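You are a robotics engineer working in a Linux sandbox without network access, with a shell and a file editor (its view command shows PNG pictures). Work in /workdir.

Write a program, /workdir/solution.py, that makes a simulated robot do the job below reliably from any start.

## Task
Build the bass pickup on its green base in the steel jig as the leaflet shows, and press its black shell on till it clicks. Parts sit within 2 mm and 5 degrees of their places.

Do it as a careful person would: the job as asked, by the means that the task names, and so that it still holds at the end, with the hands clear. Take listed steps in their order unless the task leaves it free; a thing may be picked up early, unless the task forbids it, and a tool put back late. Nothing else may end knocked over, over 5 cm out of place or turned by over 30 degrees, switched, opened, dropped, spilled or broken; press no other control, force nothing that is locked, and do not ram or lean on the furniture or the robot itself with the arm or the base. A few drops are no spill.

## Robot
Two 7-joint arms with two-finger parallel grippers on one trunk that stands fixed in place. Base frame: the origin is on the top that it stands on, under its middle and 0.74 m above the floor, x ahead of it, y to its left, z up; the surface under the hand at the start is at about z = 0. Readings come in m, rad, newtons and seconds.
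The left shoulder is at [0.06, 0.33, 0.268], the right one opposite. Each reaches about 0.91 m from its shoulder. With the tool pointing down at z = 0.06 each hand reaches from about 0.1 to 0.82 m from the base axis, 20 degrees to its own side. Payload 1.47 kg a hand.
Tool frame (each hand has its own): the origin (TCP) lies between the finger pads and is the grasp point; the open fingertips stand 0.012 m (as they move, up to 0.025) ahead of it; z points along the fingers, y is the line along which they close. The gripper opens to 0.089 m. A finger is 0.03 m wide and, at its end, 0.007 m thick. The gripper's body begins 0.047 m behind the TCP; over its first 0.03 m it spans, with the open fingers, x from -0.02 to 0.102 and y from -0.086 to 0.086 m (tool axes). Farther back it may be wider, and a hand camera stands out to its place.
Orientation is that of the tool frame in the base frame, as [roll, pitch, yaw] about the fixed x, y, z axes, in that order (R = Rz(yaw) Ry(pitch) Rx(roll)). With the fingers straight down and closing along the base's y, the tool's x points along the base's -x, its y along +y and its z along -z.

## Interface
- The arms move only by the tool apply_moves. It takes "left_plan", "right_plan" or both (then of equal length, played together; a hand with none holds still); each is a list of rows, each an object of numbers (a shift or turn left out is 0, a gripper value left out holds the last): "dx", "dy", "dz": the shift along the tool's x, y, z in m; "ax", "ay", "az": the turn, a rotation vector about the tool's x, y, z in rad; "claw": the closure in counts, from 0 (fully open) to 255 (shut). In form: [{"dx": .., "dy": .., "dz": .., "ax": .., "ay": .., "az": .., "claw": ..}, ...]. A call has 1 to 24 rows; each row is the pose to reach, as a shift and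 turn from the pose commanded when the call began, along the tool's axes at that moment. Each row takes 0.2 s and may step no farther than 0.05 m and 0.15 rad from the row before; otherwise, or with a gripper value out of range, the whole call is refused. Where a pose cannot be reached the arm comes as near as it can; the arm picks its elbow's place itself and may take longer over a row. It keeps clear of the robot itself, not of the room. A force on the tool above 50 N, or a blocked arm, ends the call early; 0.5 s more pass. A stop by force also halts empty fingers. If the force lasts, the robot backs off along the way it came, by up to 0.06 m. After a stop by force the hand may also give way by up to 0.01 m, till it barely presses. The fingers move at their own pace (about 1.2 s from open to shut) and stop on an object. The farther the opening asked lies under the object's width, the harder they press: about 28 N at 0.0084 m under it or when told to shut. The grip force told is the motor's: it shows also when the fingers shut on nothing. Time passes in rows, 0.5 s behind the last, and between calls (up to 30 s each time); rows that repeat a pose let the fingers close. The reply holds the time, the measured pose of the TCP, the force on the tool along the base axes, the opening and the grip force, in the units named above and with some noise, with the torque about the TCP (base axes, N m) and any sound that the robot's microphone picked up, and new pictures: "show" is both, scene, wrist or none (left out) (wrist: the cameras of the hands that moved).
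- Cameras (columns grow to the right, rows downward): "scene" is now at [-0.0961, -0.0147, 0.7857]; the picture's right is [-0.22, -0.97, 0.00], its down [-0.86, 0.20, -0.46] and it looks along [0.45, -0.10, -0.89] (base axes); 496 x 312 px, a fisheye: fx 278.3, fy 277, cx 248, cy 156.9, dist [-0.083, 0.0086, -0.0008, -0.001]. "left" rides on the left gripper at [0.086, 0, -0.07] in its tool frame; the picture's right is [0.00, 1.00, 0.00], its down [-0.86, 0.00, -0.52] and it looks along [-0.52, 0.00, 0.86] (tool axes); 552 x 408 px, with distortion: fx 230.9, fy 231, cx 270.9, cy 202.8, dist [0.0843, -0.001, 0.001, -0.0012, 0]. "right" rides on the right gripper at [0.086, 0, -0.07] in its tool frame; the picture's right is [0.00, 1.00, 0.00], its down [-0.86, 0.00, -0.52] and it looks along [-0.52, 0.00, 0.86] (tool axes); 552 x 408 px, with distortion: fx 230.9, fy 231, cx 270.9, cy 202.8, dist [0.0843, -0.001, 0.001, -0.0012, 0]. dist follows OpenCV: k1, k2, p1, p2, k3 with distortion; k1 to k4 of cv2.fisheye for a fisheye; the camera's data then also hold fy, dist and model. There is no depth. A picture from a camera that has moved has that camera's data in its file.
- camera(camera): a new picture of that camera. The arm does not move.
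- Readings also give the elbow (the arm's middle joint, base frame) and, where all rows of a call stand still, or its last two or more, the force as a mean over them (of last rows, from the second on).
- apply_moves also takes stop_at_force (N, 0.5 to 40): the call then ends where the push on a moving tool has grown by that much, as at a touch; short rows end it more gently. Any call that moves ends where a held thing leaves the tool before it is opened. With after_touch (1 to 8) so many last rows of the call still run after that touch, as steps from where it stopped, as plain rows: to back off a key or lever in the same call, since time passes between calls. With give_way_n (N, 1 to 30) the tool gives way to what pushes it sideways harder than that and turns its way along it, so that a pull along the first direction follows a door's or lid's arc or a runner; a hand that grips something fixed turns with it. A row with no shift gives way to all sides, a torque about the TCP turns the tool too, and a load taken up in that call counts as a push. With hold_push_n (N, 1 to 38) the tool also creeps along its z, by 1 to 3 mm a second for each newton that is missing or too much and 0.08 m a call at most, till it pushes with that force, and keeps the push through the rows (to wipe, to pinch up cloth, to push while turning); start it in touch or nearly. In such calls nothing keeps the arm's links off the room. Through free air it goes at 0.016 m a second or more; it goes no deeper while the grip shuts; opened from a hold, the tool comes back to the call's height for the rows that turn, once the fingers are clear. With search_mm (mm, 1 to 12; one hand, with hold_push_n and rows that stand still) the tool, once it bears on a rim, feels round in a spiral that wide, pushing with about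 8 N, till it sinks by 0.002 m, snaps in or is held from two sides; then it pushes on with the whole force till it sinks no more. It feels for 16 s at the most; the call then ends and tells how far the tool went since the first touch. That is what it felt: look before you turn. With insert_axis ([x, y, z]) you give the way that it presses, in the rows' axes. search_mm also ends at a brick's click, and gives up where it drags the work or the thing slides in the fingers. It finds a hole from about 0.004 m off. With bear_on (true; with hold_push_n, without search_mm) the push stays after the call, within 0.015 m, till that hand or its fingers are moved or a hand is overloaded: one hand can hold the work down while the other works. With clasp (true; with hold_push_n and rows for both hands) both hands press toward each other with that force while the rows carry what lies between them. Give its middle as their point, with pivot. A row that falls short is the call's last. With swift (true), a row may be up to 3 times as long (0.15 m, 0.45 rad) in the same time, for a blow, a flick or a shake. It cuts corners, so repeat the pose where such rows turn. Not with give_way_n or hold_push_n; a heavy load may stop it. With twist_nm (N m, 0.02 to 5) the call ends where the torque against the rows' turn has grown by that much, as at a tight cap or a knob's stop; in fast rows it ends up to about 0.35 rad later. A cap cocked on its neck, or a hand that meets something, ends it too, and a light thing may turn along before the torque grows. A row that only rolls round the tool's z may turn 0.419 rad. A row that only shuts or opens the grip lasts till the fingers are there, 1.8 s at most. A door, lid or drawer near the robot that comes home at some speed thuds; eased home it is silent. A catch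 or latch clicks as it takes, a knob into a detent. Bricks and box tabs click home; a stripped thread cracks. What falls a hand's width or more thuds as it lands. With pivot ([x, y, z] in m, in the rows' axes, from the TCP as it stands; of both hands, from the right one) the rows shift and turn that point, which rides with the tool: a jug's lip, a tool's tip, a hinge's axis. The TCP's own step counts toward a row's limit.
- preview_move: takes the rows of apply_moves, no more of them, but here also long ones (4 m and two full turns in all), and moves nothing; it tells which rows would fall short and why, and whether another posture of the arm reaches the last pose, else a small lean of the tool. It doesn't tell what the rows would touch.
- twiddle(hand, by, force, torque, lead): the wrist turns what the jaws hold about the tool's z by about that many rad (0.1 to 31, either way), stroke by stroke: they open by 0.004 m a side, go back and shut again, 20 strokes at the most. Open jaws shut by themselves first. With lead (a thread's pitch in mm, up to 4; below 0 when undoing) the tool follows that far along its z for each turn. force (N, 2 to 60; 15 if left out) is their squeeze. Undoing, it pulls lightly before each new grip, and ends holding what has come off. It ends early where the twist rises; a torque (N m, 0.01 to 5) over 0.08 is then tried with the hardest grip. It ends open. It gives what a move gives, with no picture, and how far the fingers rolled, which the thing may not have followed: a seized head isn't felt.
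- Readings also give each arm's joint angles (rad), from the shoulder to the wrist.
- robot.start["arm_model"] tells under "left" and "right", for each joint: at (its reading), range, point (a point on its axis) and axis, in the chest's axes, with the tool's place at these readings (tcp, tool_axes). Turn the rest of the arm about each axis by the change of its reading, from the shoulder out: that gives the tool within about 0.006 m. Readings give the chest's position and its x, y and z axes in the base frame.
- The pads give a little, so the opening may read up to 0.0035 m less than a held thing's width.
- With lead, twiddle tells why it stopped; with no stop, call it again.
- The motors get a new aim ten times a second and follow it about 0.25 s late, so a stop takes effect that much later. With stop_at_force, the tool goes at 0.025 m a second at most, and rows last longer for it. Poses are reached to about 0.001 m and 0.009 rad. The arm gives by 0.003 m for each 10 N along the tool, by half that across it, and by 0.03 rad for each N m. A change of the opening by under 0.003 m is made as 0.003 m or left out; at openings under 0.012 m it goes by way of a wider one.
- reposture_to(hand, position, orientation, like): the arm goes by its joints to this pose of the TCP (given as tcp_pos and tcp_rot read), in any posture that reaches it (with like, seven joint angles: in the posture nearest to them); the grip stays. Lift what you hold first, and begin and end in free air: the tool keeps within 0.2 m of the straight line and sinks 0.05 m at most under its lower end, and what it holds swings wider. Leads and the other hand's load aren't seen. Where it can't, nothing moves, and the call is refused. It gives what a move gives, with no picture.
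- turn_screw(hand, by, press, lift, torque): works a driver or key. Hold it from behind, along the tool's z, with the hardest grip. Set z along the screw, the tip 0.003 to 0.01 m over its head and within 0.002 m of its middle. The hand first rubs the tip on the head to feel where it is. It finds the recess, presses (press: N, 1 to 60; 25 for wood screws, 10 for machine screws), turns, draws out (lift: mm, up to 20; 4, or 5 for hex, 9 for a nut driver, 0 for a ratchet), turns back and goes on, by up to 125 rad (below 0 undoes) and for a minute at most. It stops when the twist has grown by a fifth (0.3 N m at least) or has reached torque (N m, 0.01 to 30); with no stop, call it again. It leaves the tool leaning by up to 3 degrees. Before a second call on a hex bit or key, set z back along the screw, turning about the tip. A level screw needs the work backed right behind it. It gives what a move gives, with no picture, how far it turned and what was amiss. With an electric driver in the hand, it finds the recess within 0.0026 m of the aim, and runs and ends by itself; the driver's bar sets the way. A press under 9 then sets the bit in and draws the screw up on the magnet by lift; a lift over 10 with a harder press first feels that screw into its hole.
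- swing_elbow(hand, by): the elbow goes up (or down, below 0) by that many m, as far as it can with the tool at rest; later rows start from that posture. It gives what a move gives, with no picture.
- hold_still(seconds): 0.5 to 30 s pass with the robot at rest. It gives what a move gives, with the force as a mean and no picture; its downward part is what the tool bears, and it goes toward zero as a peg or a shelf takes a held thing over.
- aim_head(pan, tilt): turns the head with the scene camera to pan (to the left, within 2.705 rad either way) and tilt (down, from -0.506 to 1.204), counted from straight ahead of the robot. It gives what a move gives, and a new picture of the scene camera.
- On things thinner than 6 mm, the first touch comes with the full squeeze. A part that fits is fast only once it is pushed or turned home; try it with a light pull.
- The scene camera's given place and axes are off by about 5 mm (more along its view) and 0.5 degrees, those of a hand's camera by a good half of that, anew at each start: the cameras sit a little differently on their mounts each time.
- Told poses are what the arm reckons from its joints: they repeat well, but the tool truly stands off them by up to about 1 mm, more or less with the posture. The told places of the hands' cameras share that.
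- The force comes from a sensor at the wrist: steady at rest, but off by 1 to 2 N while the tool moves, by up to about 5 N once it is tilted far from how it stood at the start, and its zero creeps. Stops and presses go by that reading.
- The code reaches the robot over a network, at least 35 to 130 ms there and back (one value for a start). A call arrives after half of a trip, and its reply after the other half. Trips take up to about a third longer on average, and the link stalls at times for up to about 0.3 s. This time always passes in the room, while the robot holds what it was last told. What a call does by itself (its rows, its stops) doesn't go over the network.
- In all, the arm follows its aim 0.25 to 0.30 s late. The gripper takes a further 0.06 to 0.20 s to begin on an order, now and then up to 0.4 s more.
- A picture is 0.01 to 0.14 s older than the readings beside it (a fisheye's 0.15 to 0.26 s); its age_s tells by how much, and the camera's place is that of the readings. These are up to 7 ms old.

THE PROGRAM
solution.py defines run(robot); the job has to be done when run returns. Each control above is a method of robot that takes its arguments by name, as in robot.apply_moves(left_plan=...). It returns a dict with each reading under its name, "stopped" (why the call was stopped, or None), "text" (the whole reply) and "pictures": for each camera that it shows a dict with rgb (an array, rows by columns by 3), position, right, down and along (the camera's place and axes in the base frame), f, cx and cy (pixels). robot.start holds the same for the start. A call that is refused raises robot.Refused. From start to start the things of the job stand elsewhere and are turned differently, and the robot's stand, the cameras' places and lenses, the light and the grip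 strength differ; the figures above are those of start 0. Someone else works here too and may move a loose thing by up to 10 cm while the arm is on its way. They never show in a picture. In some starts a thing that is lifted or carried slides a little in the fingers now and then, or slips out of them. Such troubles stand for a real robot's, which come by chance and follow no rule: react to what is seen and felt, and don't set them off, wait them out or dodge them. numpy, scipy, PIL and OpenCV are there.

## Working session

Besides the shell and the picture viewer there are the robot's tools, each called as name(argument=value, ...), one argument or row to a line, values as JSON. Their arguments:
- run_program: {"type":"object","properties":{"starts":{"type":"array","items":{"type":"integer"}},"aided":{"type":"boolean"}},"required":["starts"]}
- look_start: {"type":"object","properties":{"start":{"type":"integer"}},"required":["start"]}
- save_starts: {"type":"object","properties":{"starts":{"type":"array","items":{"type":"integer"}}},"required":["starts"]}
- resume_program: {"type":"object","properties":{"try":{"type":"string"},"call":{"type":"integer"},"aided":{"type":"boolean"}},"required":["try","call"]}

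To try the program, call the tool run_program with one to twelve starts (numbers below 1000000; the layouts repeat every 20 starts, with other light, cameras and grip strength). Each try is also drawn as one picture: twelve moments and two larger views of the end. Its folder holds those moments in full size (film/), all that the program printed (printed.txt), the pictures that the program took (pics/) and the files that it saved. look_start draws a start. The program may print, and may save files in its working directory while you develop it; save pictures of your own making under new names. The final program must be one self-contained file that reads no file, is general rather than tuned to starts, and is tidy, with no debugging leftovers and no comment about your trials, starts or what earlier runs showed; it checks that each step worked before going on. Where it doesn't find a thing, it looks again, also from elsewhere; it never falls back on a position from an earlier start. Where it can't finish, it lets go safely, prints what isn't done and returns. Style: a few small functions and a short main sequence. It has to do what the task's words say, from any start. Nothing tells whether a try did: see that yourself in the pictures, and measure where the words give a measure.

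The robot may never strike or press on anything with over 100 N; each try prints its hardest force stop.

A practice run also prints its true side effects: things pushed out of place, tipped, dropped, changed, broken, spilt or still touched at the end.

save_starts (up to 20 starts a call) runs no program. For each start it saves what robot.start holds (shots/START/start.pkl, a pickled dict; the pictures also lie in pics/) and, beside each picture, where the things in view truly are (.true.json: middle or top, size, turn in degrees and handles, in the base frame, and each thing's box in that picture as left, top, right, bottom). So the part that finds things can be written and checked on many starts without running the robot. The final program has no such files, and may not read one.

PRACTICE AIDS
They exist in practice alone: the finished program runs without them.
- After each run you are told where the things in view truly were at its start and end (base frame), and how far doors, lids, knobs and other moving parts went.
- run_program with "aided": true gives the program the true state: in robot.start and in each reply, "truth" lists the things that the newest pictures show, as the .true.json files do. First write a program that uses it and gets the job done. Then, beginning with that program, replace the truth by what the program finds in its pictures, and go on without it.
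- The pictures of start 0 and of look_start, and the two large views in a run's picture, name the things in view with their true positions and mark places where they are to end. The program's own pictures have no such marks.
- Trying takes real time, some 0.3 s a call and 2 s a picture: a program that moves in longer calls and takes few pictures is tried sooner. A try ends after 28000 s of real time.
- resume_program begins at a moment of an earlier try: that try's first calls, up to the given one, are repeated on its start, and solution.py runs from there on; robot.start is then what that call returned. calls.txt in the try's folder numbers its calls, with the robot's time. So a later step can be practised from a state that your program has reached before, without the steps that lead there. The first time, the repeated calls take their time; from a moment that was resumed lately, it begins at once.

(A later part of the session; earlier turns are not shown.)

run_program(
  starts=[4,6,9,10,14,16],
  aided=true,
)

```text
start 4: the program ran to its end; ended at 2777 s after 1628 calls; force stops 0; side effects: none; picture: runs/029_start4/film.png
truly, at the start (base frame, m): ferrite bar middle [0.274, 0.149, 0.018], turned -108.0 degrees; keeper bar middle [0.327, 0.132, 0.018], turned -108.0 degrees; keeper bar middle [0.379, 0.115, 0.018], turned -108.0 degrees; pickup coil middle [0.234, -0.168, 0.006], turned -4.0 degrees; pickup coil middle [0.132, 0.004, 0.006], turned -76.0 degrees; pole piece middle [0.466, -0.355, 0.008], turned 15.0 degrees; pole piece middle [0.459, -0.452, 0.008], turned -163.0 degrees; pole piece middle [0.336, -0.159, 0.008], turned 41.0 degrees; pole piece middle [0.419, 0.027, 0.008], turned 178.0 degrees; pole piece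 middle [0.317, -0.214, 0.008], turned -159.0 degrees; pickup shell middle [0.385, -0.061, 0.011], turned -91.0 degrees; leaflet middle [0.623, -0.069, 0.133], turned -89.0 degrees; pole stand middle [0.416, -0.26, 0.006], turned -90.0 degrees; pickup base middle [0.291, -0.06, 0.023], turned -90.0 degrees; ribbed board middle [0.327, 0.132, 0.007], turned -108.0 degrees
truly, at the end (base frame, m): pickup coil middle [0.303, -0.059, 0.028], turned -90.0 degrees; pickup coil middle [0.279, -0.059, 0.028], turned -90.0 degrees; pickup shell middle [0.284, -0.234, 0.011], turned -45.0 degrees; chrome plate middle [0.366, 0.56, 0.035], turned -90.0 degrees; rusty plate middle [0.366, 0.75, 0.019], turned 0.0 degrees; pole stand middle [0.416, -0.26, 0.006], turned -90.0 degrees; plate rest middle [0.366, 0.75, 0.009], turned -90.0 degrees; scrap tray middle [0.366, 0.36, 0.014], turned -90.0 degrees; leaflet middle [0.623, -0.069, 0.133], turned -89.0 degrees
the keeper bar is not in the fingers
the keeper bar is not in the fingers
dropped on purpose
dropped on purpose
the pole piece is not in the fingers
dropped on purpose
dropped on purpose
dropped on purpose
dropped on purpose
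dropped on purpose
the shell does not go in
the shell does not go in
the shell does not go in
the shell does not go in
the shell does not go in
the shell does not go in
the shell does not go in
the shell does not go in
the shell does not go in
the shell does not go in
the shell does not go in
the shell does not go in
the shell does not go in
the shell does not go in
the shell does not go in
the shell does not go in
the shell does not go in
the shell does not go in
the shell is not in the fingers
the shell could not be put in; not done: shell, pressing the shell home
calls 1611 pics 472 cpu 403

start 6: the program ran to its end; ended at 1267 s after 777 calls; force stops 0; side effects: none; picture: runs/029_start6/film.png
truly, at the start (base frame, m): ferrite bar middle [0.309, 0.161, 0.018], turned -78.0 degrees; keeper bar middle [0.363, 0.173, 0.018], turned -78.0 degrees; keeper bar middle [0.417, 0.184, 0.018], turned -78.0 degrees; pickup coil middle [0.279, -0.215, 0.006], turned 77.0 degrees; pickup coil middle [0.189, -0.084, 0.006], turned -122.0 degrees; pole piece middle [0.357, -0.117, 0.008], turned -50.0 degrees; pole piece middle [0.364, -0.027, 0.008], turned 24.0 degrees; pole piece middle [0.467, -0.33, 0.008], turned -110.0 degrees; pickup shell middle [0.421, -0.006, 0.011], turned 103.0 degrees; leaflet middle [0.599, -0.053, 0.133], turned -96.0 degrees; ribbed board middle [0.363, 0.173, 0.007], turned -78.0 degrees; pickup base middle [0.291, -0.01, 0.023], turned -90.0 degrees; pole stand middle [0.416, -0.21, 0.006], turned -90.0 degrees; scrap tray middle [0.366, 0.41, 0.014], turned -90.0 degrees
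truly, at the end (base frame, m): pickup coil middle [0.303, -0.009, 0.028], turned 90.0 degrees; pickup coil middle [0.28, -0.009, 0.028], turned 90.0 degrees; pole piece middle [0.28, -0.019, 0.03], turned -106.0 degrees; pole piece middle [0.28, 0.0, 0.03], turned 33.0 degrees; pole piece middle [0.303, -0.019, 0.03], turned -99.0 degrees; pole piece middle [0.303, 0.0, 0.03], turned 45.0 degrees; pickup shell middle [0.291, -0.009, 0.026], turned -90.0 degrees; rusty plate middle [0.366, 0.8, 0.019], turned 0.0 degrees; pole stand middle [0.416, -0.21, 0.006], turned -90.0 degrees; scrap tray middle [0.366, 0.41, 0.014], turned -90.0 degrees; leaflet middle [0.599, -0.053, 0.133], turned -96.0 degrees
the keeper bar on its edge is not in the fingers
dropped on purpose
dropped on purpose
dropped on purpose
dropped on purpose
the shell is not in the fingers
the shell is not in the fingers
calls 777 pics 209 cpu 113

start 9: the program ran to its end; ended at 786 s after 437 calls; force stops 0; side effects: none; picture: runs/029_start9/film.png
truly, at the start (base frame, m): ferrite bar middle [0.219, 0.189, 0.018], turned -105.0 degrees; keeper bar middle [0.273, 0.175, 0.018], turned -105.0 degrees; keeper bar middle [0.326, 0.161, 0.018], turned -105.0 degrees; pickup coil middle [0.17, -0.053, 0.006], turned -24.0 degrees; pickup coil middle [0.418, -0.379, 0.006], turned -6.0 degrees; pole piece middle [0.403, 0.035, 0.008], turned -56.0 degrees; pole piece middle [0.297, -0.2, 0.008], turned -34.0 degrees; pole piece middle [0.427, -0.094, 0.008], turned 44.0 degrees; pole piece middle [0.415, -0.039, 0.008], turned -41.0 degrees; pole piece middle [0.537, -0.236, 0.008], turned 113.0 degrees; pole piece middle [0.337, -0.146, 0.008], turned 3.0 degrees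; pole piece middle [0.385, -0.019, 0.008], turned -136.0 degrees; pole piece middle [0.366, 0.022, 0.008], turned 77.0 degrees; pickup shell middle [0.172, -0.235, 0.011], turned 34.0 degrees; pole stand middle [0.416, -0.26, 0.006], turned -90.0 degrees; leaflet middle [0.618, 0.014, 0.133], turned -92.0 degrees
truly, at the end (base frame, m): ferrite bar middle [0.267, 0.063, 0.005], turned -96.0 degrees; keeper bar middle [0.279, -0.06, 0.019], turned -90.0 degrees; keeper bar middle [0.303, -0.059, 0.019], turned -90.0 degrees; pickup coil middle [0.17, -0.053, 0.006], turned -24.0 degrees; pickup coil middle [0.418, -0.379, 0.006], turned -6.0 degrees; pole piece middle [0.403, 0.035, 0.008], turned -56.0 degrees; pole piece middle [0.297, -0.2, 0.008], turned -34.0 degrees; pickup shell middle [0.172, -0.235, 0.011], turned 34.0 degrees; pole stand middle [0.416, -0.26, 0.006], turned -90.0 degrees; scrap tray middle [0.366, 0.36, 0.014], turned -90.0 degrees
dropped on purpose
the keeper bar on its edge is not in the fingers
the keeper bar on its edge is not in the fingers
the keeper bar on its edge is not in the fingers
the keeper bar on its edge is not in the fingers
dropped on purpose
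the ferrite bar is no longer at [0.267 0.064 0.   ]
the ferrite bar is no longer at [0.266 0.064 0.   ]
no ferrite bar was found within reach; not done: ferrite bar, coil, coil, pole piece, pole piece, pole piece, pole piece, pole piece, pole piece, pole piece, pole piece, shell, pressing the shell home
calls 437 pics 137 cpu 134

start 10: the program ran to its end; ended at 1137 s after 687 calls; force stops 0; side effects: none; picture: runs/029_start10/film.png
truly, at the start (base frame, m): ferrite bar middle [0.294, 0.215, 0.018], turned -73.0 degrees; keeper bar middle [0.346, 0.231, 0.018], turned -73.0 degrees; keeper bar middle [0.399, 0.247, 0.018], turned -73.0 degrees; pickup coil middle [0.409, 0.021, 0.006], turned 157.0 degrees; pickup coil middle [0.163, -0.08, 0.006], turned -91.0 degrees; pole piece middle [0.508, -0.222, 0.008], turned -161.0 degrees; pole piece middle [0.304, -0.07, 0.008], turned -103.0 degrees; pole piece middle [0.478, -0.211, 0.008], turned -74.0 degrees; pole piece middle [0.373, -0.042, 0.008], turned -18.0 degrees; pole piece middle [0.514, -0.177, 0.008], turned 29.0 degrees; pickup shell middle [0.163, 0.03, 0.011], turned 106.0 degrees; leaflet middle [0.601, 0.083, 0.133], turned -99.0 degrees; ribbed board middle [0.346, 0.231, 0.007], turned -73.0 degrees; pole stand middle [0.416, -0.16, 0.006], turned -90.0 degrees; pickup base middle [0.291, 0.04, 0.023], turned -90.0 degrees; scrap tray middle [0.366, 0.46, 0.014], turned -90.0 degrees
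truly, at the end (base frame, m): pickup coil middle [0.304, 0.041, 0.028], turned 90.0 degrees; pickup coil middle [0.28, 0.041, 0.028], turned -90.0 degrees; pickup shell middle [0.163, 0.03, 0.011], turned 106.0 degrees; scrap tray middle [0.366, 0.46, 0.014], turned -90.0 degrees; pole stand middle [0.416, -0.16, 0.006], turned -90.0 degrees; rusty plate middle [0.366, 0.85, 0.019], turned 0.0 degrees; plate rest middle [0.366, 0.85, 0.009], turned -90.0 degrees
dropped on purpose
dropped on purpose
dropped on purpose
dropped on purpose
dropped on purpose
no pole piece was found within reach; not done: pole piece, shell, pressing the shell home
calls 681 pics 179 cpu 137

start 14: the program ran to its end; ended at 637 s after 345 calls; force stops 0; side effects: none; picture: runs/029_start14/film.png
truly, at the start (base frame, m): ferrite bar middle [0.327, 0.225, 0.018], turned -68.0 degrees; keeper bar middle [0.378, 0.246, 0.018], turned -68.0 degrees; keeper bar middle [0.429, 0.266, 0.018], turned -68.0 degrees; pickup coil middle [0.163, 0.082, 0.006], turned 1.0 degrees; pickup coil middle [0.181, 0.152, 0.006], turned -152.0 degrees; pole piece middle [0.359, -0.089, 0.008], turned -7.0 degrees; pole piece middle [0.446, 0.044, 0.008], turned -71.0 degrees; pole piece middle [0.398, 0.149, 0.008], turned -89.0 degrees; pole piece middle [0.39, -0.024, 0.008], turned -104.0 degrees; pole piece middle [0.292, -0.246, 0.008], turned 163.0 degrees; pickup shell middle [0.169, -0.056, 0.011], turned 70.0 degrees; ribbed board middle [0.378, 0.246, 0.007], turned -68.0 degrees; pole stand middle [0.416, -0.16, 0.006], turned -90.0 degrees; leaflet middle [0.621, 0.054, 0.133], turned -90.0 degrees; pickup base middle [0.291, 0.04, 0.023], turned -90.0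 degrees; scrap tray middle [0.366, 0.46, 0.014], turned -90.0 degrees
truly, at the end (base frame, m): keeper bar middle [0.303, 0.04, 0.019], turned -90.0 degrees; keeper bar middle [0.279, 0.04, 0.019], turned 90.0 degrees; pickup coil middle [0.163, 0.082, 0.006], turned 1.0 degrees; pickup coil middle [0.181, 0.152, 0.006], turned -152.0 degrees; pole piece middle [0.257, -0.165, 0.008], turned -47.0 degrees; pole piece middle [0.398, 0.149, 0.008], turned -89.0 degrees; pole piece middle [0.292, -0.246, 0.008], turned 163.0 degrees; pickup shell middle [0.169, -0.056, 0.011], turned 70.0 degrees; scrap tray middle [0.366, 0.46, 0.014], turned -90.0 degrees; pole stand middle [0.416, -0.16, 0.006], turned -90.0 degrees
dropped on purpose
the keeper bar is not in the fingers
the keeper bar is not in the fingers
dropped on purpose
the ferrite bar is no longer at [0.303 0.135 0.   ]
the ferrite bar is no longer at [0.304 0.133 0.   ]
no ferrite bar was found within reach; not done: ferrite bar, coil, coil, pole piece, pole piece, pole piece, pole piece, pole piece, pole piece, pole piece, pole piece, shell, pressing the shell home
calls 345 pics 104 cpu 111

start 16: the program ran to its end; ended at 1338 s after 810 calls; force stops 0; side effects: none; picture: runs/029_start16/film.png
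truly, at the start (base frame, m): ferrite bar middle [0.213, 0.258, 0.018], turned -72.0 degrees; keeper bar middle [0.265, 0.275, 0.018], turned -72.0 degrees; keeper bar middle [0.317, 0.292, 0.018], turned -72.0 degrees; pickup coil middle [0.165, -0.049, 0.006], turned 124.0 degrees; pickup coil middle [0.274, -0.132, 0.006], turned -73.0 degrees; pole piece middle [0.231, -0.089, 0.008], turned -96.0 degrees; pole piece middle [0.476, -0.073, 0.008], turned 180.0 degrees; pole piece middle [0.398, 0.014, 0.008], turned 155.0 degrees; pole piece middle [0.306, 0.149, 0.008], turned 167.0 degrees; pole piece middle [0.268, 0.15, 0.008], turned 104.0 degrees; pole piece middle [0.23, -0.182, 0.008], turned -74.0 degrees; pickup shell middle [0.459, -0.001, 0.011], turned 76.0 degrees; pole stand middle [0.416, -0.16, 0.006], turned -90.0 degrees; ribbed board middle [0.265, 0.275, 0.007], turned -72.0 degrees; pickup base middle [0.291, 0.04, 0.023], turned -90.0 degrees; leaflet middle [0.619, -0.029, 0.133], turned -87.0 degrees
truly, at the end (base frame, m): pickup coil middle [0.28, 0.041, 0.028], turned -90.0 degrees; pickup coil middle [0.304, 0.041, 0.028], turned -90.0 degrees; pole piece middle [0.303, 0.031, 0.03], turned -153.0 degrees; pole piece middle [0.28, 0.05, 0.03], turned -129.0 degrees; pole piece middle [0.28, 0.032, 0.03], turned -53.0 degrees; pole piece middle [0.304, 0.051, 0.03], turned -14.0 degrees; pickup shell middle [0.291, 0.041, 0.026], turned 90.0 degrees; scrap tray middle [0.366, 0.46, 0.014], turned -90.0 degrees; pole stand middle [0.416, -0.16, 0.006], turned -90.0 degrees; rusty plate middle [0.366, 0.85, 0.019], turned 0.0 degrees; plate rest middle [0.366, 0.85, 0.009], turned -90.0 degrees; ribbed board middle [0.265,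 0.275, 0.007], turned -72.0 degrees
dropped on purpose
dropped on purpose
dropped on purpose
dropped on purpose
dropped on purpose
the pole piece is no longer at [0.225 0.015 0.   ]
the pole piece is not in the fingers
the fingers met something beside the pole piece
dropped on purpose
dropped on purpose
calls 794 pics 210 cpu 110
```

```bash
cd /workdir; python dev/sum.py 029_start9 190 30; python dev/sum.py 029_start14 190 20; tail -25 runs/029_start9/log.txt | cut -c1-260
```

```text
029_start9 | 0:v1.0 t-0.4 | 1:v0.0 v0.0 v0.1 v0.1 v0.0 v1.0 t-0.1 | 2:v0.1
   [1] 103 DROP way <-194.4 30.3 49.4|-0.1 0.0 145.0>
   [1] 135   opening 0.00 <311.6 110.2 79.5|-179.9 0.0 18.7> 
   [1] 135 !! the keeper bar on its edge is not in the fingers
   [1] 168   opening 0.00 <305.3 108.7 79.5|179.9 0.0 -160.7> 
   [1] 168 !! the keeper bar on its edge is not in the fingers
   [1] 201   opening 0.00 <317.5 112.8 79.4|-180.0 -0.2 19.0> 
   [1] 201 !! the keeper bar on its edge is not in the fingers
   [1] 234   opening 0.00 <312.8 110.8 79.5|-180.0 0.1 -161.0> 
   [1] 234 !! the keeper bar on its edge is not in the fingers
   [2] 307 DROP way <-123.2 -35.3 50.3|-0.1 0.2 172.4>
   [2] 384 !! the ferrite bar is no longer at [0.267 0.064 0.   ]
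   [2] 393 !! the ferrite bar is no longer at [0.266 0.064 0.   ]
   [2] 436 !! no ferrite bar was found within reach; not done: ferrite bar, coil, coil, pole piece, pole piece, pole piece, pole piece, pole piece, pole piece, pole piece, pole piece, shell, pressi
029_start14 | 0:v1.0 t1.5 v1.0 t-0.2 | 1:v0.0 v0.0 v1.0 t-0.2 | 2:v0.1
   [0] 70 DROP over <0.2 -12.6 49.6|-0.1 0.2 0.1>
   [1] 117   opening 0.00 <317.6 68.1 79.0|179.9 0.0 -61.4> stopped (left hand): the held thing left
   [1] 117 !! the keeper bar is not in the fingers
   [1] 130   stray keeper bar <349.0 80.9 7.9|0.0 -13.2 162.1> 0.57 TRUE [-4.9 -0.1 -7.0] yaw -1 tilt 14
   [1] 139   opening 0.00 <365.5 76.1 69.8|-180.0 0.1 -17.9> stopped in row 5 (right hand): the held 
   [1] 139 !! the keeper bar is not in the fingers
   [1] 151   stray keeper bar <359.0 82.0 0.8|0.0 1.5 -69.8> 0.68 TRUE [0.0 -0.0 -0.8] yaw -0 tilt 0
   [2] 204 DROP way <-126.7 25.1 50.0|0.2 0.2 71.2>
   [2] 216   stray ferrite bar <300.0 138.9 -0.9|0.0 -0.1 -12.6> 0.29 TRUE [1.8 -3.6 0.9] yaw -2 tilt 90
   [2] 226 !! the ferrite bar is no longer at [0.303 0.135 0.   ]
   [2] 232 !! the ferrite bar is no longer at [0.304 0.133 0.   ]
   [2] 344 !! no ferrite bar was found within reach; not done: ferrite bar, coil, coil, pole piece, pole piece, pole piece, pole piece, pole piece, pole piece, pole piece, pole piece, shell, pressi
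373 round ()
376 round ()
378 round ()
382 round ((coil <169.5 -51.1 0.0|0.0 0.0 156.0> 0.86) (ferr <267.0 64.4 0.0|0.0 0.0 81.0> 0.67))
384 !! the ferrite bar is no longer at [0.267 0.064 0.   ]
386 round ((pole <401.0 34.9 0.0|0.0 0.0 0.0> 0.67) (pole <363.5 22.9 0.0|0.0 0.0 0.0> 0.66))
390 round ((ferr <266.0 64.4 0.0|0.0 0.0 87.0> 0.71) (pole <383.0 -18.1 0.0|0.0 0.0 0.0> 0.75) (pole <401.0 35.9 0.0|0.0 0.0 0.0> 0.73) (pole <363.5 23.9 0.0|0.0 0.0 0.0> 0.73) (pole <413.0 -37.6 0.0|0.0 0.0 0.0> 0.63))
393 !! the ferrite bar is no longer at [0.266 0.064 0.   ]
395 round ((pole <364.0 22.9 0.0|0.0 0.0 0.0> 0.68) (pole <401.5 34.9 0.0|0.0 0.0 0.0> 0.67))
399 round ((coil <171.0 -53.1 0.0|0.0 0.0 156.0> 0.90) (shel <171.0 -234.6 0.0|0.0 0.0 36.0> 0.60))
401 round ((pole <386.0 -20.1 0.0|0.0 0.0 0.0> 0.76) (pole <416.0 -39.6 0.0|0.0 0.0 0.0> 0.67) (pole <366.5 20.4 0.0|0.0 0.0 0.0> 0.67) (pole <428.0 -95.1 0.0|0.0 0.0 0.0> 0.65) (pole <336.5 -146.1 0.0|0.0 0.0 0.0> 0.60))
405 round ()
407 round ()
409 round ()
416 round ()
424 round ((shel <172.5 -236.6 0.0|0.0 0.0 33.0> 0.84))
426 round ((coil <417.5 -380.6 0.0|0.0 0.0 174.0> 0.88))
429 round ()
430 round ()
432 round ()
434 round ((coil <419.0 -379.6 0.0|0.0 0.0 174.0> 0.92))
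434 round ()
436 round ((coil <418.0 -378.1 0.0|0.0 0.0 174.0> 0.91))
436 round ()
436 !! no ferrite bar was found within reach; not done: ferrite bar, coil, coil, pole piece, pole piece, pole piece, pole piece, pole piece, pole piece, pole piece, pole piece, shell, pressing the shell home
```

```bash
cd /workdir; python dev/sum.py 029_start4 170 26 | cut -c1-900; python dev/sum.py 029_start10 220 20
```

```text
029_start4 | 0:v0.0 in+3.2 v1.0 t1.6 v1.0 t0.2 | 1:v1.0 t-0.0 | 2:v1.0 t0.0 | 3:v1.0 t0.2 | 4:v1.0 t0.1 
   5:v1.0 t-0.2 | 6:v0.1 v0.9 t-0.3 | 7:v0.1 v0.9 t-0.3 | 8:v0.0 in+8.4 S23.9 v0.9 t-0.4 | 9:v0.1 v0.9 t-0.6 | 10:v1.0 t-0.1 | 11:LOAD0.37 v1.0 t-0.4 | 12:v0.0 LOAD0.35 v1.0 t-0.3 | 13:v0.0 in+18.6 S32.7 v0.1 in+19.2 S32.8 v0.0 in+18.9 S32.9 v0.0 in+18.8 S33.1 v0.1 in+18.9 S32.8 v0.0 in+18.7 S33.1 v0.1 in+18.8 S32.8 v0.0 in+18.6 S33.1 v0.1 in+22.4 S32.5 v0.0 in+18.9 S32.9 v0.1 in+19.1 S33.3 v0.0 in+22.5 S32.7 v0.0 in+18.3 S32.6 v0.0 in+18.3 S32.5 v0.0 in+18.6 S32.4 v0.1 in+22.7 S32.7 v0.0 in+18.0 S32.7 v0.0 in+18.9 S32.9 v0.0 v0.0
   [0] 73   opening 0.00 <306.5 13.0 80.6|179.7 0.3 -96.8> stopped (left hand): the held thing left
   [0] 73 !! the keeper bar is not in the fingers
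   [0] 85   stray keeper bar <321.9 46.5 3.8|0.0 -5.7 -95.7> 0.30 TRUE [-11.9 0.9 -2.6] yaw -1 tilt 6
   [0] 108   opening 0.00 <281.0 -57.8 47.4|179.8 1.5 -90.2> stopped in row 3 (left hand): the held t
   [0] 108 !! the keeper bar is not in the fingers
   [1] 151 DROP over <-0.6 11.2 50.4|0.0 -0.2 179.9>
   [6] 319 DROP way <-50.3 -64.4 49.7|-0.0 -0.1 94.1>
   [7] 368   REFUSED reposture_to it found no way there; nothing moved
   [7] 368   REFUSED reposture_to it found no way there; nothing moved
   [7] 368   REFUSED reposture_to it found no way there; nothing moved
   [7] 368   REFUSED reposture_to it found no way there; nothing moved
   [7] 368   REFUSED reposture_to it found no way there; nothing moved
   [7] 368   REFUSED reposture_to it found no way there; nothing moved
   [7] 369   REFUSED reposture_to it found no way there; nothing moved
   [7] 369   REFUSED reposture_to it found no way there; nothing moved
   [7] 381   put <160.0 -85.1 0.0|0.0 0.0 87.3> [0.7 -0.3 0.2] [-0.6 -0.4 1.0] 9.20
   [7] 412   put <160.0 -85.1 0.0|0.0 0.0 86.4> [0.3 0.3 1.1] [0.1 -0.1 1.1] 9.20
   [7] 428   opening 0.00 <176.4 -76.4 87.2|179.8 0.2 -48.9> stopped (right hand): the held thing lef
   [7] 428 !! the pole piece is not in the fingers
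   [8] 489 DROP lift <194.7 -136.3 50.7|-0.2 -0.1 105.1>
   [9] 556   put <160.0 -110.1 0.0|0.0 0.0 -30.3> [0.3 -0.1 -0.2] [0.1 0.4 0.8] 9.20
   [9] 574   put <160.0 -110.1 0.0|0.0 0.0 17.9> [0.5 -0.1 -0.0] [-0.2 0.5 0.7] 9.20
   [9] 592   put <160.0 -110.1 0.0|0.0 0.0 16.1> [0.2 0.0 -0.1] [-0.1 0.6 0.9] 9.20
   [9] 609 DROP lift <391.3 170.1 50.6|-0.2 -0.2 90.1>
   [9] 642   put <485.0 -410.1 0.0|0.0 0.0 129.4> [-0.3 -0.1 1.2] [0.9 -0.5 1.7] 9.20
   [10] 693 DROP over <10.6 11.4 50.3|-0.2 -0.1 179.7>
029_start10 | 0:v1.0 t0.1 | 1:in+2.1 S14.9 v1.0 t-0.1 | 2:v1.0 t0.1 | 3:v1.0 t-0.1 | 4:v1.0 t-0.1 
   5:v1.0 t-0.2 | 6:v1.0 t-0.6 | 7:v0.9 t-0.3 | 8:v0.1 v0.9 t-0.2 | 9:v1.0 t-0.1 | 10:v0.9 t-0.2 | 11:v1.0 t-0.2 | 12:v0.0
   [2] 143 DROP over <-0.3 0.3 49.5|0.1 -0.0 179.9>
   [3] 173 DROP over <-1.1 -10.7 49.7|-0.2 -0.0 179.9>
   [4] 204 DROP low <-1.1 12.3 43.6|0.0 0.1 -179.9>
   [8] 340 DROP way <175.5 -144.0 49.8|-0.0 -0.1 121.4>
   [9] 407   put <185.0 -134.6 0.0|0.0 0.0 -22.0> [-0.1 -0.5 -0.1] [-0.3 0.4 0.7] 9.20
   [9] 434   REFUSED reposture_to it found no way there; nothing moved
   [9] 434   REFUSED reposture_to it found no way there; nothing moved
   [9] 434   REFUSED reposture_to it found no way there; nothing moved
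   [9] 434   REFUSED reposture_to it found no way there; nothing moved
   [9] 434   REFUSED reposture_to it found no way there; nothing moved
   [9] 434   REFUSED reposture_to it found no way there; nothing moved
   [9] 437   put <210.0 -134.6 0.0|0.0 0.0 63.9> [0.4 -0.4 -0.2] [0.1 1.0 0.6] 9.20
   [12] 555 DROP near <12.2 1.5 49.7|0.0 -0.0 -167.6>
   [12] 567   stray lying pole piece <297.1 29.1 37.9|0.0 46.2 -174.5> 0.23 TRUE [4.4 0.9 -1.1] yaw -0 tilt 0
   [12] 681 !! no pole piece was found within reach; not done: pole piece, shell, pressing the shell home
```

```bash
cd /workdir; awk '$1>=100 && $1<=305' runs/029_start9/log.txt | cut -c1-230 | head -70
```

```text
100   down [0.2 0.1 -0.2] [0.0 -0.6 0.4] False
103 DROP way <-194.4 30.3 49.4|-0.1 0.0 145.0>
104 !! dropped on purpose
108   lost [([0.279, -0.06, 0.019], 0.015, -90.0, 0), ([0.332, 0.116, 0.01], 0.006, -161.0, 0)]
117   shows 1 0.04 TRUE [0.6 24.2 0.4] yaw 0 tilt 0
117   stray keeper bar <213.9 44.1 0.8|0.0 -2.5 -78.4> -0.02 TRUE [115.6 42.8 9.1] yaw -12 tilt 0
123 round ((ferr <219.5 190.3 14.0|0.0 0.0 75.0> 0.89) (keep <330.5 118.3 11.0|0.0 0.0 18.0> 0.62) (pole <401.0 35.8 0.0|0.0 0.0 0.0> 0.68))
125 pick keeper bar left <333.0 117.8 11.0|0.0 0.0 18.0> 0.63 0.00 0 -23.10 0
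130   fit <333.6 118.1 11.2|0.0 -0.0 18.7> 0.59 1 TRUE [-2.2 -1.4 -5.2] yaw 0 tilt 0
133   down [-0.2 -0.0 -0.4] [0.2 -0.2 0.2] False
135   opening 0.00 <311.6 110.2 79.5|-179.9 0.0 18.7> 
135 !! the keeper bar on its edge is not in the fingers
139   lost [([0.279, -0.06, 0.019], 0.015, -90.0, 0), ([0.332, 0.116, 0.01], 0.006, -161.0, 0)]
148   shows 1 0.04 TRUE [0.6 24.2 0.4] yaw 0 tilt 0
148   stray keeper bar <213.9 44.0 0.8|0.0 -2.5 -79.1> -0.01 TRUE [115.0 44.2 9.2] yaw -11 tilt 0
154 round ((ferr <219.1 191.7 14.0|0.0 0.0 72.0> 0.63) (pole <363.1 23.7 0.0|0.0 0.0 0.0> 0.76) (pole <400.6 35.7 0.0|0.0 0.0 0.0> 0.75))
156 round ((ferr <218.5 189.9 14.0|0.0 0.0 75.0> 0.91) (keep <328.0 117.9 11.0|0.0 0.0 18.0> 0.67))
158 pick keeper bar left <329.0 117.4 11.0|0.0 0.0 18.0> 0.73 180.00 0 23.10 0
163   fit <327.5 116.1 10.9|0.0 -0.0 19.1> 0.64 1 TRUE [4.2 -1.5 -4.9] yaw -0 tilt 0
166   down [-0.4 -0.1 0.2] [0.3 -0.3 0.6] False
168   opening 0.00 <305.3 108.7 79.5|179.9 0.0 -160.7> 
168 !! the keeper bar on its edge is not in the fingers
172   lost [([0.279, -0.06, 0.019], 0.015, -90.0, 0), ([0.332, 0.116, 0.01], 0.006, -161.0, 0)]
181   shows 1 0.05 TRUE [0.6 24.2 0.4] yaw 0 tilt 0
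181   stray keeper bar <213.9 42.8 0.7|0.0 -2.5 -80.7> -0.01 TRUE [112.5 47.6 9.5] yaw -9 tilt 0
187 round ((ferr <218.8 190.2 14.0|0.0 0.0 75.0> 0.68) (pole <364.3 23.7 0.0|0.0 0.0 0.0> 0.73) (pole <400.3 35.7 0.0|0.0 0.0 0.0> 0.72))
189 round ((ferr <218.5 189.9 14.0|0.0 0.0 75.0> 0.91) (keep <328.0 117.9 11.0|0.0 0.0 18.0> 0.78))
191 pick keeper bar left <332.0 117.4 11.0|0.0 0.0 18.0> 0.62 0.00 0 -15.84 0
196   fit <332.6 117.7 11.2|0.0 -0.0 19.0> 0.60 1 TRUE [-1.1 -1.5 -5.2] yaw 0 tilt 0
199   down [0.0 0.1 0.4] [0.3 -0.3 0.5] False
201   opening 0.00 <317.5 112.8 79.4|-180.0 -0.2 19.0> 
201 !! the keeper bar on its edge is not in the fingers
205   lost [([0.279, -0.06, 0.019], 0.015, -90.0, 0), ([0.332, 0.116, 0.01], 0.006, -161.0, 0)]
214   shows 1 0.05 TRUE [0.6 24.2 0.4] yaw 0 tilt 0
214   stray keeper bar <213.9 44.8 0.9|-0.0 -3.1 -77.8> -0.02 TRUE [116.7 41.6 7.9] yaw -12 tilt 0
220 round ((pole <363.0 23.3 0.0|0.0 0.0 0.0> 0.77) (pole <400.5 35.3 0.0|0.0 0.0 0.0> 0.72) (pole <303.0 107.3 0.0|0.0 0.0 0.0> 0.46))
222 round ((ferr <218.5 189.9 14.0|0.0 0.0 75.0> 0.91) (keep <328.0 117.9 11.0|0.0 0.0 18.0> 0.78))
224 pick keeper bar left <329.0 117.4 11.0|0.0 0.0 18.0> 0.74 180.00 0 15.84 0
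229   fit <327.8 116.3 11.0|0.0 -0.0 18.9> 0.62 1 TRUE [3.9 -1.6 -5.0] yaw 0 tilt 0
232   down [-0.2 -0.2 0.1] [0.3 -0.4 0.4] False
234   opening 0.00 <312.8 110.8 79.5|-180.0 0.1 -161.0> 
234 !! the keeper bar on its edge is not in the fingers
238   lost [([0.279, -0.06, 0.019], 0.015, -90.0, 0), ([0.332, 0.116, 0.01], 0.006, -161.0, 0)]
247   shows 1 0.03 TRUE [0.6 24.2 0.4] yaw 0 tilt 0
247   stray keeper bar <213.9 45.5 0.7|-0.0 -3.1 -76.6> -0.02 TRUE [118.4 38.8 7.9] yaw -13 tilt 0
253 round ((ferr <218.8 192.3 14.0|0.0 0.0 72.0> 0.62) (pole <364.3 22.8 0.0|0.0 0.0 0.0> 0.75) (pole <400.3 36.3 0.0|0.0 0.0 0.0> 0.73))
255 round ((ferr <218.5 189.9 14.0|0.0 0.0 75.0> 0.91) (keep <328.0 119.4 11.0|0.0 0.0 18.0> 0.78))
260 pick keeper bar right <333.5 115.9 11.0|0.0 0.0 18.0> 0.70 180.00 0 23.10 0
265   fit <332.2 115.4 5.3|0.0 0.0 18.3> 0.47 30 TRUE [0.0 0.6 0.7] yaw 1 tilt 0
265 pick keeper bar right <332.2 115.4 5.3|0.0 0.0 18.3> 0.70 0.00 0 -7.92 0
270   fit <332.3 115.1 5.7|0.0 0.0 18.6> 0.63 1 TRUE [0.0 0.9 0.3] yaw 0 tilt 0
273   down [0.5 0.0 -0.1] [-0.1 -0.3 0.4] False
277   load <-0.1 0.0 0.1|-0.0 -0.1 0.0> 0.55 TRUE [1.2 0.2 0.5] yaw -0 tilt 0
277   base <0.4 -0.4 0.0|-0.0 -0.0 0.0> 0.69 TRUE [-1.0 0.1 11.9] yaw 0 tilt 0
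279   miss [0.0 -0.4 0.0] TRUE [1.0 -0.1 5.4] yaw 0 tilt 0
280   in 14.63 14.59 [-0.4 -0.7 0.8] True
289   shows 1 1.00 TRUE [2.0 -0.1 0.4] yaw 0 tilt 0
292   touch -0.13 4 False
293   base <-0.0 0.2 -0.0|0.0 -0.0 0.1> 0.66 TRUE [-0.6 -0.5 11.9] yaw 0 tilt 0
293 STEP 2 ferrite bar
296 pick ferrite bar right <219.5 187.9 14.0|0.0 0.0 75.0> 0.92 0.00 0 0.00 0
301   fit <219.9 187.6 14.0|0.0 -0.0 74.9> 0.66 1 TRUE [1.1 1.3 0.0] yaw 0 tilt 0
304   down [-0.1 -0.4 -0.2] [0.1 -0.4 0.4] False
```

```bash
cd /workdir; cat dev/see.py; cat dev/lib.py; cat dev/fake.py
```

```text
from lib import *
# see.py run cols scale box|- calls...
P=runpics(sys.argv[1]); box=None if sys.argv[4]=='-' else list(map(int,sys.argv[4].split(',')))
ims=[]
for n in sys.argv[5:]:
    k=min(P,key=lambda k:abs(k-int(n))); im=np.ascontiguousarray(pic(P[k],float(sys.argv[3]),box=box)); cv2.putText(im,str(k),(5,18),0,0.6,(255,255,0),2); ims.append(im)
tile(ims,'/workdir/tmp/a.png',int(sys.argv[2]))
import sys,glob,pickle,json
sys.path.insert(0,'/workdir/dev')
import cam
from cam import load
import numpy as np, cv2
np.set_printoptions(precision=3,suppress=True,linewidth=170)
def note(*a,**k): pass
for f in sorted(glob.glob('/workdir/src/*.py')): exec(compile(open(f).read(),f,'exec'))
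def overlay(view, outline, pose, S=4, pad=25, reach=1.5, gam=0.7):
    P=np.linalg.inv(view.camera)@pose
    pts,e,n,st=find_edges(view,outline,P,reach); at=view.pixels(carry(P,pts))
    if not len(at): return np.zeros((10,10,3),np.uint8)
    x0,y0=np.maximum(at.min(0)-pad,0).astype(int); x1,y1=np.minimum(at.max(0)+pad,view.rgb.shape[1::-1]).astype(int)
    im=cv2.resize((255*(view.rgb[y0:y1,x0:x1]/255.)**gam).astype(np.uint8),None,fx=S,fy=S,interpolation=cv2.INTER_CUBIC)
    for a,b,s in zip(at,e,st):
        cv2.circle(im,tuple(np.round(((a-[x0,y0])+.5)*S-.5).astype(int)),1,(255,0,0) if s>0.2 else (0,0,255),-1)
    return im[::-1,::-1].copy()
def tile(ims,out,cols=3):
    H=max(i.shape[0] for i in ims); W=max(i.shape[1] for i in ims)
    ims=[cv2.copyMakeBorder(np.ascontiguousarray(i),0,H-i.shape[0],0,W-i.shape[1],cv2.BORDER_CONSTANT) for i in ims]
    while len(ims)%cols: ims.append(ims[0]*0)
    cv2.imwrite(out,np.vstack([np.hstack(ims[i:i+cols]) for i in range(0,len(ims),cols)])[...,::-1])
def topv(view,pose,hx,hy,z,res,gam=0.7):
    X,Y=np.meshgrid(np.arange(-hx,hx,res),np.arange(hy,-hy,-res))
    uv=view.project(carry(pose,np.stack([X,Y,0*X+z],-1)*MM)).astype(np.float32)
    return (255*(cv2.remap(view.rgb,uv[...,0],uv[...,1],cv2.INTER_CUBIC)/255.)**gam).astype(np.uint8)
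def show(p): return np.r_[p[:3,3]*1000,np.degrees(Rotation.from_matrix(p[:3,:3]).as_euler('xyz'))].round(2)
def dataset(path):
    D=pickle.load(open(path,'rb'))
    D['views']=[View(p,D[h]['mount'],0.089) for h in ('left','right') for p in D[h]['survey']]
    D['calviews']=[View(p,D[h]['mount'],0.089) for h in ('left','right') for p in D[h]['cal']]
    D['jig']=D['left']['jig']; return D
def near_truth(D,name,pose):
    T=[t for t in D['truth'] if name in t['name']]
    if not T: return 999,0
    t=min(T,key=lambda t:np.linalg.norm(t['centre'][:2]-pose[:2,3]))
    return np.linalg.norm(t['centre'][:2]-pose[:2,3])*1000, (np.degrees(heading(pose))-t['yaw']+90)%180-90
def runpics(run):
    d=glob.glob('/workdir/runs/%s*'%run)[0]; P=pickle.load(open(d+'/truth.pkl','rb'))
    F=[f for f in sorted(glob.glob(d+'/pics/*.png'),key=lambda f:int(f.split('/')[-1].split('_')[0])) if '/000_' not in f]
    assert len(F)==len(P),(len(F),len(P))
    out={}
    for f,(n,pics,T) in zip(F,P):
        (c,p),=pics.items(); out[n]=dict(p,rgb=cv2.imread(f)[...,::-1].copy(),truth=T,cam=c,file=f)
    return out
def mounts(run):
    d=glob.glob('/workdir/runs/%s*'%run)[0]; M={}
    for l in open(d+'/log.txt'):
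        if ' jig ' in l and '[' in l and l.split()[1]=='jig':
            M[l.split()[2]]=np.array(l.split('[')[1].split(']')[0].split(),float)/1000
    return M
def pic(p,S=1,gam=0.75,box=None):
    im=p['rgb'][::-1,::-1] if p['cam']!='scene' else p['rgb']
    if box: im=im[box[1]:box[3],box[0]:box[2]]
    return cv2.resize((255*(im/255.)**gam).astype(np.uint8),None,fx=S,fy=S,interpolation=cv2.INTER_CUBIC)
from lib import *
import lib
KINDS = {k.name: k for k in list(vars(lib).values()) if isinstance(k, Kind)}
class Fake:
    class Refused(Exception): pass
    def __init__(s,n):
        s.start=pickle.load(open('/workdir/shots/%d/start.pkl'%n,'rb')); s.start.setdefault('text','')
        s.ch={h:Chain(s.start,h) for h in ('left','right')}; s.q={h:np.array(s.start[h+'_joint angles']) for h in s.ch}; s.w={h:0.089 for h in s.ch}; s.n=0
    def reply(s):
        r=dict(text='',stopped=None)
        for h in s.ch:
            T=s.ch[h].tools(s.q[h][None])[0]
            r.update({h+'_tcp_pos':T[:3,3],h+'_tcp_rot':Rotation.from_matrix(T[:3,:3]).as_euler('xyz'),h+'_joint angles':s.q[h],h+'_width':s.w[h],h+'_ft_force':np.zeros(3)})
        return r
    def reposture_to(s,hand,position,orientation,like):
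        q,ok=s.ch[hand].solve(np.array([like]),frame(position,axes=Rotation.from_euler('xyz',orientation).as_matrix())); s.q[hand]=q[0]; s.n+=1
        return s.reply()
    def apply_moves(s,**k):
        for h in s.ch:
            if h+'_plan' in k:
                T=s.ch[h].tools(s.q[h][None])[0]; q=s.q[h][None]
                for r in k[h+'_plan']:
                    q,ok=s.ch[h].solve(q,stepped(T,np.array([r.get(a,0) for a in ("dx","dy","dz","ax","ay","az")])),6)
                    if 'claw' in r: s.w[h]=0.089*(1-r['claw']/255)
                s.q[h]=q[0]
        return s.reply()
Hand.look=lambda s: None
def state(n,path):
    robot=Fake(n); S=pickle.load(open(path,'rb')); bench,work=Bench(robot),Work()
    for h,(jig,mount,bias) in zip(bench.hands,S['hands']): h.jig,h.mount=jig,mount
    bench.lay_out(S['jig'],S['leaflet'])
    bench.fixed,bench.things=([Thing(KINDS[k],p,s) for k,p,s in S[n]] for n in ('fixed','things'))
    for h in bench.hands: bench.park(h)
    return robot,bench,work
```

```bash
cd /workdir/dev; python see.py 029_start9 3 1 - 125 130 132 382 384 393; awk '$1>=304 && $1<=345' ../runs/029_start9/log.txt | cut -c1-230
```

```text
304   down [-0.1 -0.4 -0.2] [0.1 -0.4 0.4] False
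307 DROP way <-123.2 -35.3 50.3|-0.1 0.2 172.4>
308 !! dropped on purpose
312   lost [([0.267, 0.063, 0.005], 0.0, -96.0, 90)]
319   shows 2 0.14 TRUE [123.5 24.8 -14.6] yaw -6 tilt 90
319   stray ferrite bar <267.2 41.0 7.0|0.0 13.8 98.1> 0.08 TRUE [22.8 -2.9 -1.6] yaw -14 tilt 90
324 round ((pole <363.5 22.4 0.0|0.0 0.0 0.0> 0.74) (lyin <267.5 83.9 0.0|0.0 0.0 84.0> 0.47))
328 round ((coil <170.5 -53.6 0.0|0.0 0.0 156.0> 0.92) (pole <365.5 19.9 0.0|0.0 0.0 0.0> 0.73) (pole <385.0 -20.6 0.0|0.0 0.0 0.0> 0.69))
332 round ()
337 round ((coil <170.0 -53.6 0.0|0.0 0.0 156.0> 0.89))
339 round ((pole <426.0 -94.1 0.0|0.0 0.0 0.0> 0.69))
344 round ()
```

View /workdir/tmp/a.png

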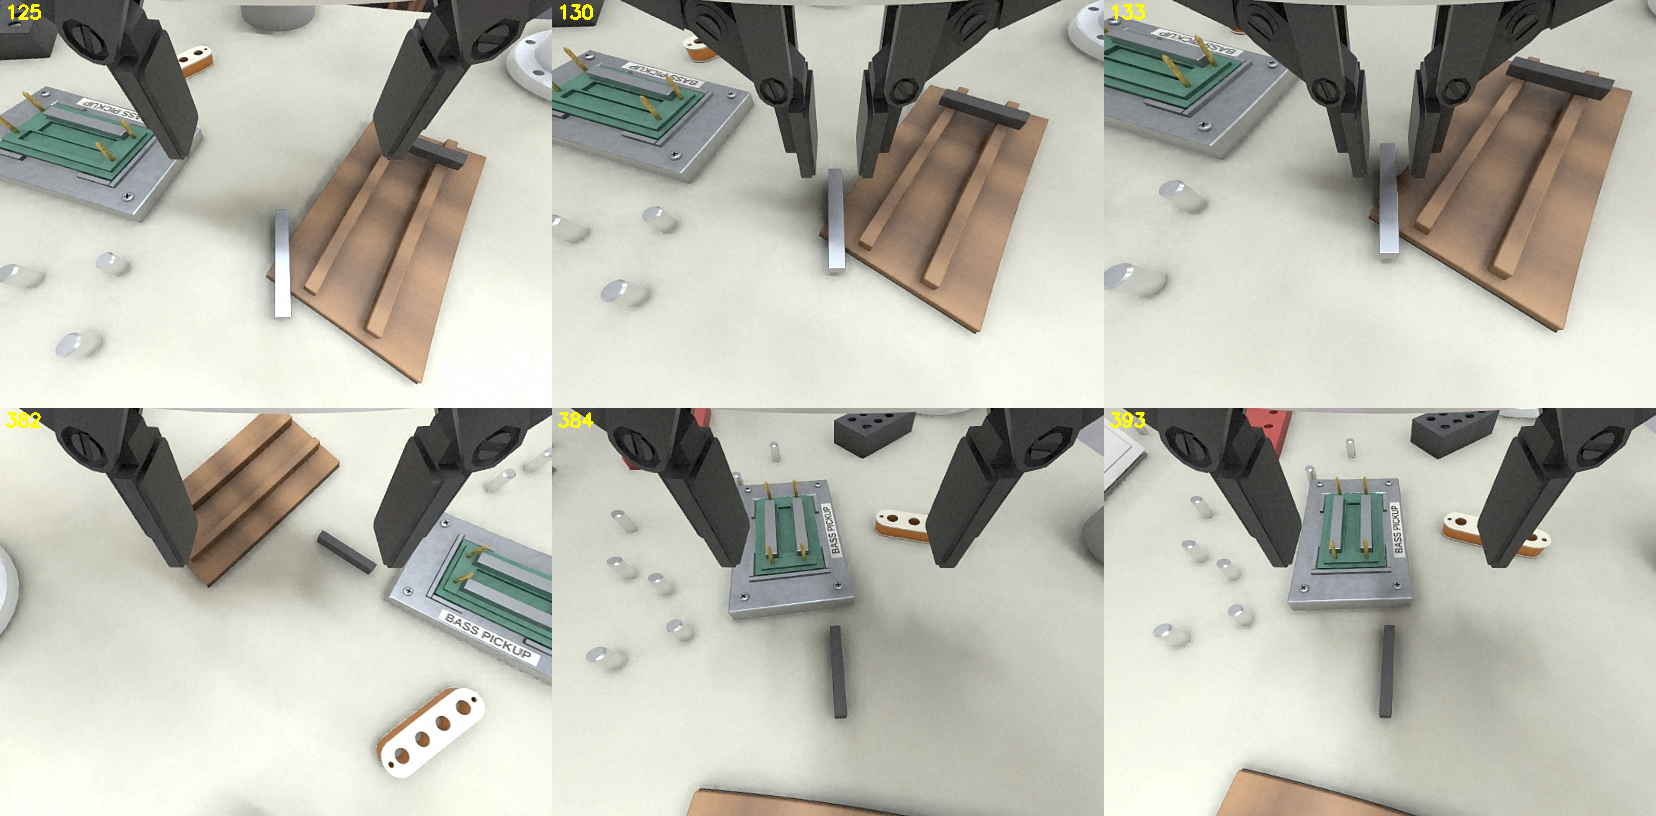

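```bash
cd /workdir/dev; awk '$1>=548 && $1<=580' ../runs/029_start10/log.txt | cut -c1-330;  python see.py 029_start10 3 2.4 170,90,390,300 562 565 567 538 541 543
```

```text
549   fit <204.1 150.9 0.0|-0.0 -0.0 0.0> 0.69 1 TRUE [0.9 0.1 -0.0] yaw 88 tilt 0
552   down [-0.8 -0.1 -0.5] [-0.1 0.4 0.0] False
555 DROP near <12.2 1.5 49.7|0.0 -0.0 -167.6>
556 !! dropped on purpose
560   lost [([0.295, 0.028, 0.042], 0.034, 5.0, 0), ([0.28, 0.031, 0.03], 0.022, 41.0, 180)]
567   shows 12 0.03 TRUE [15.4 8.2 12.2] yaw -85 tilt 0
567   stray lying pole piece <297.1 29.1 37.9|0.0 46.2 -174.5> 0.23 TRUE [4.4 0.9 -1.1] yaw -0 tilt 0
573 round ((shel <163.0 30.0 0.0|0.0 0.0 105.0> 0.91))
575 round ((shel <164.5 29.4 0.0|0.0 0.0 105.0> 0.91))
579 round ()
```

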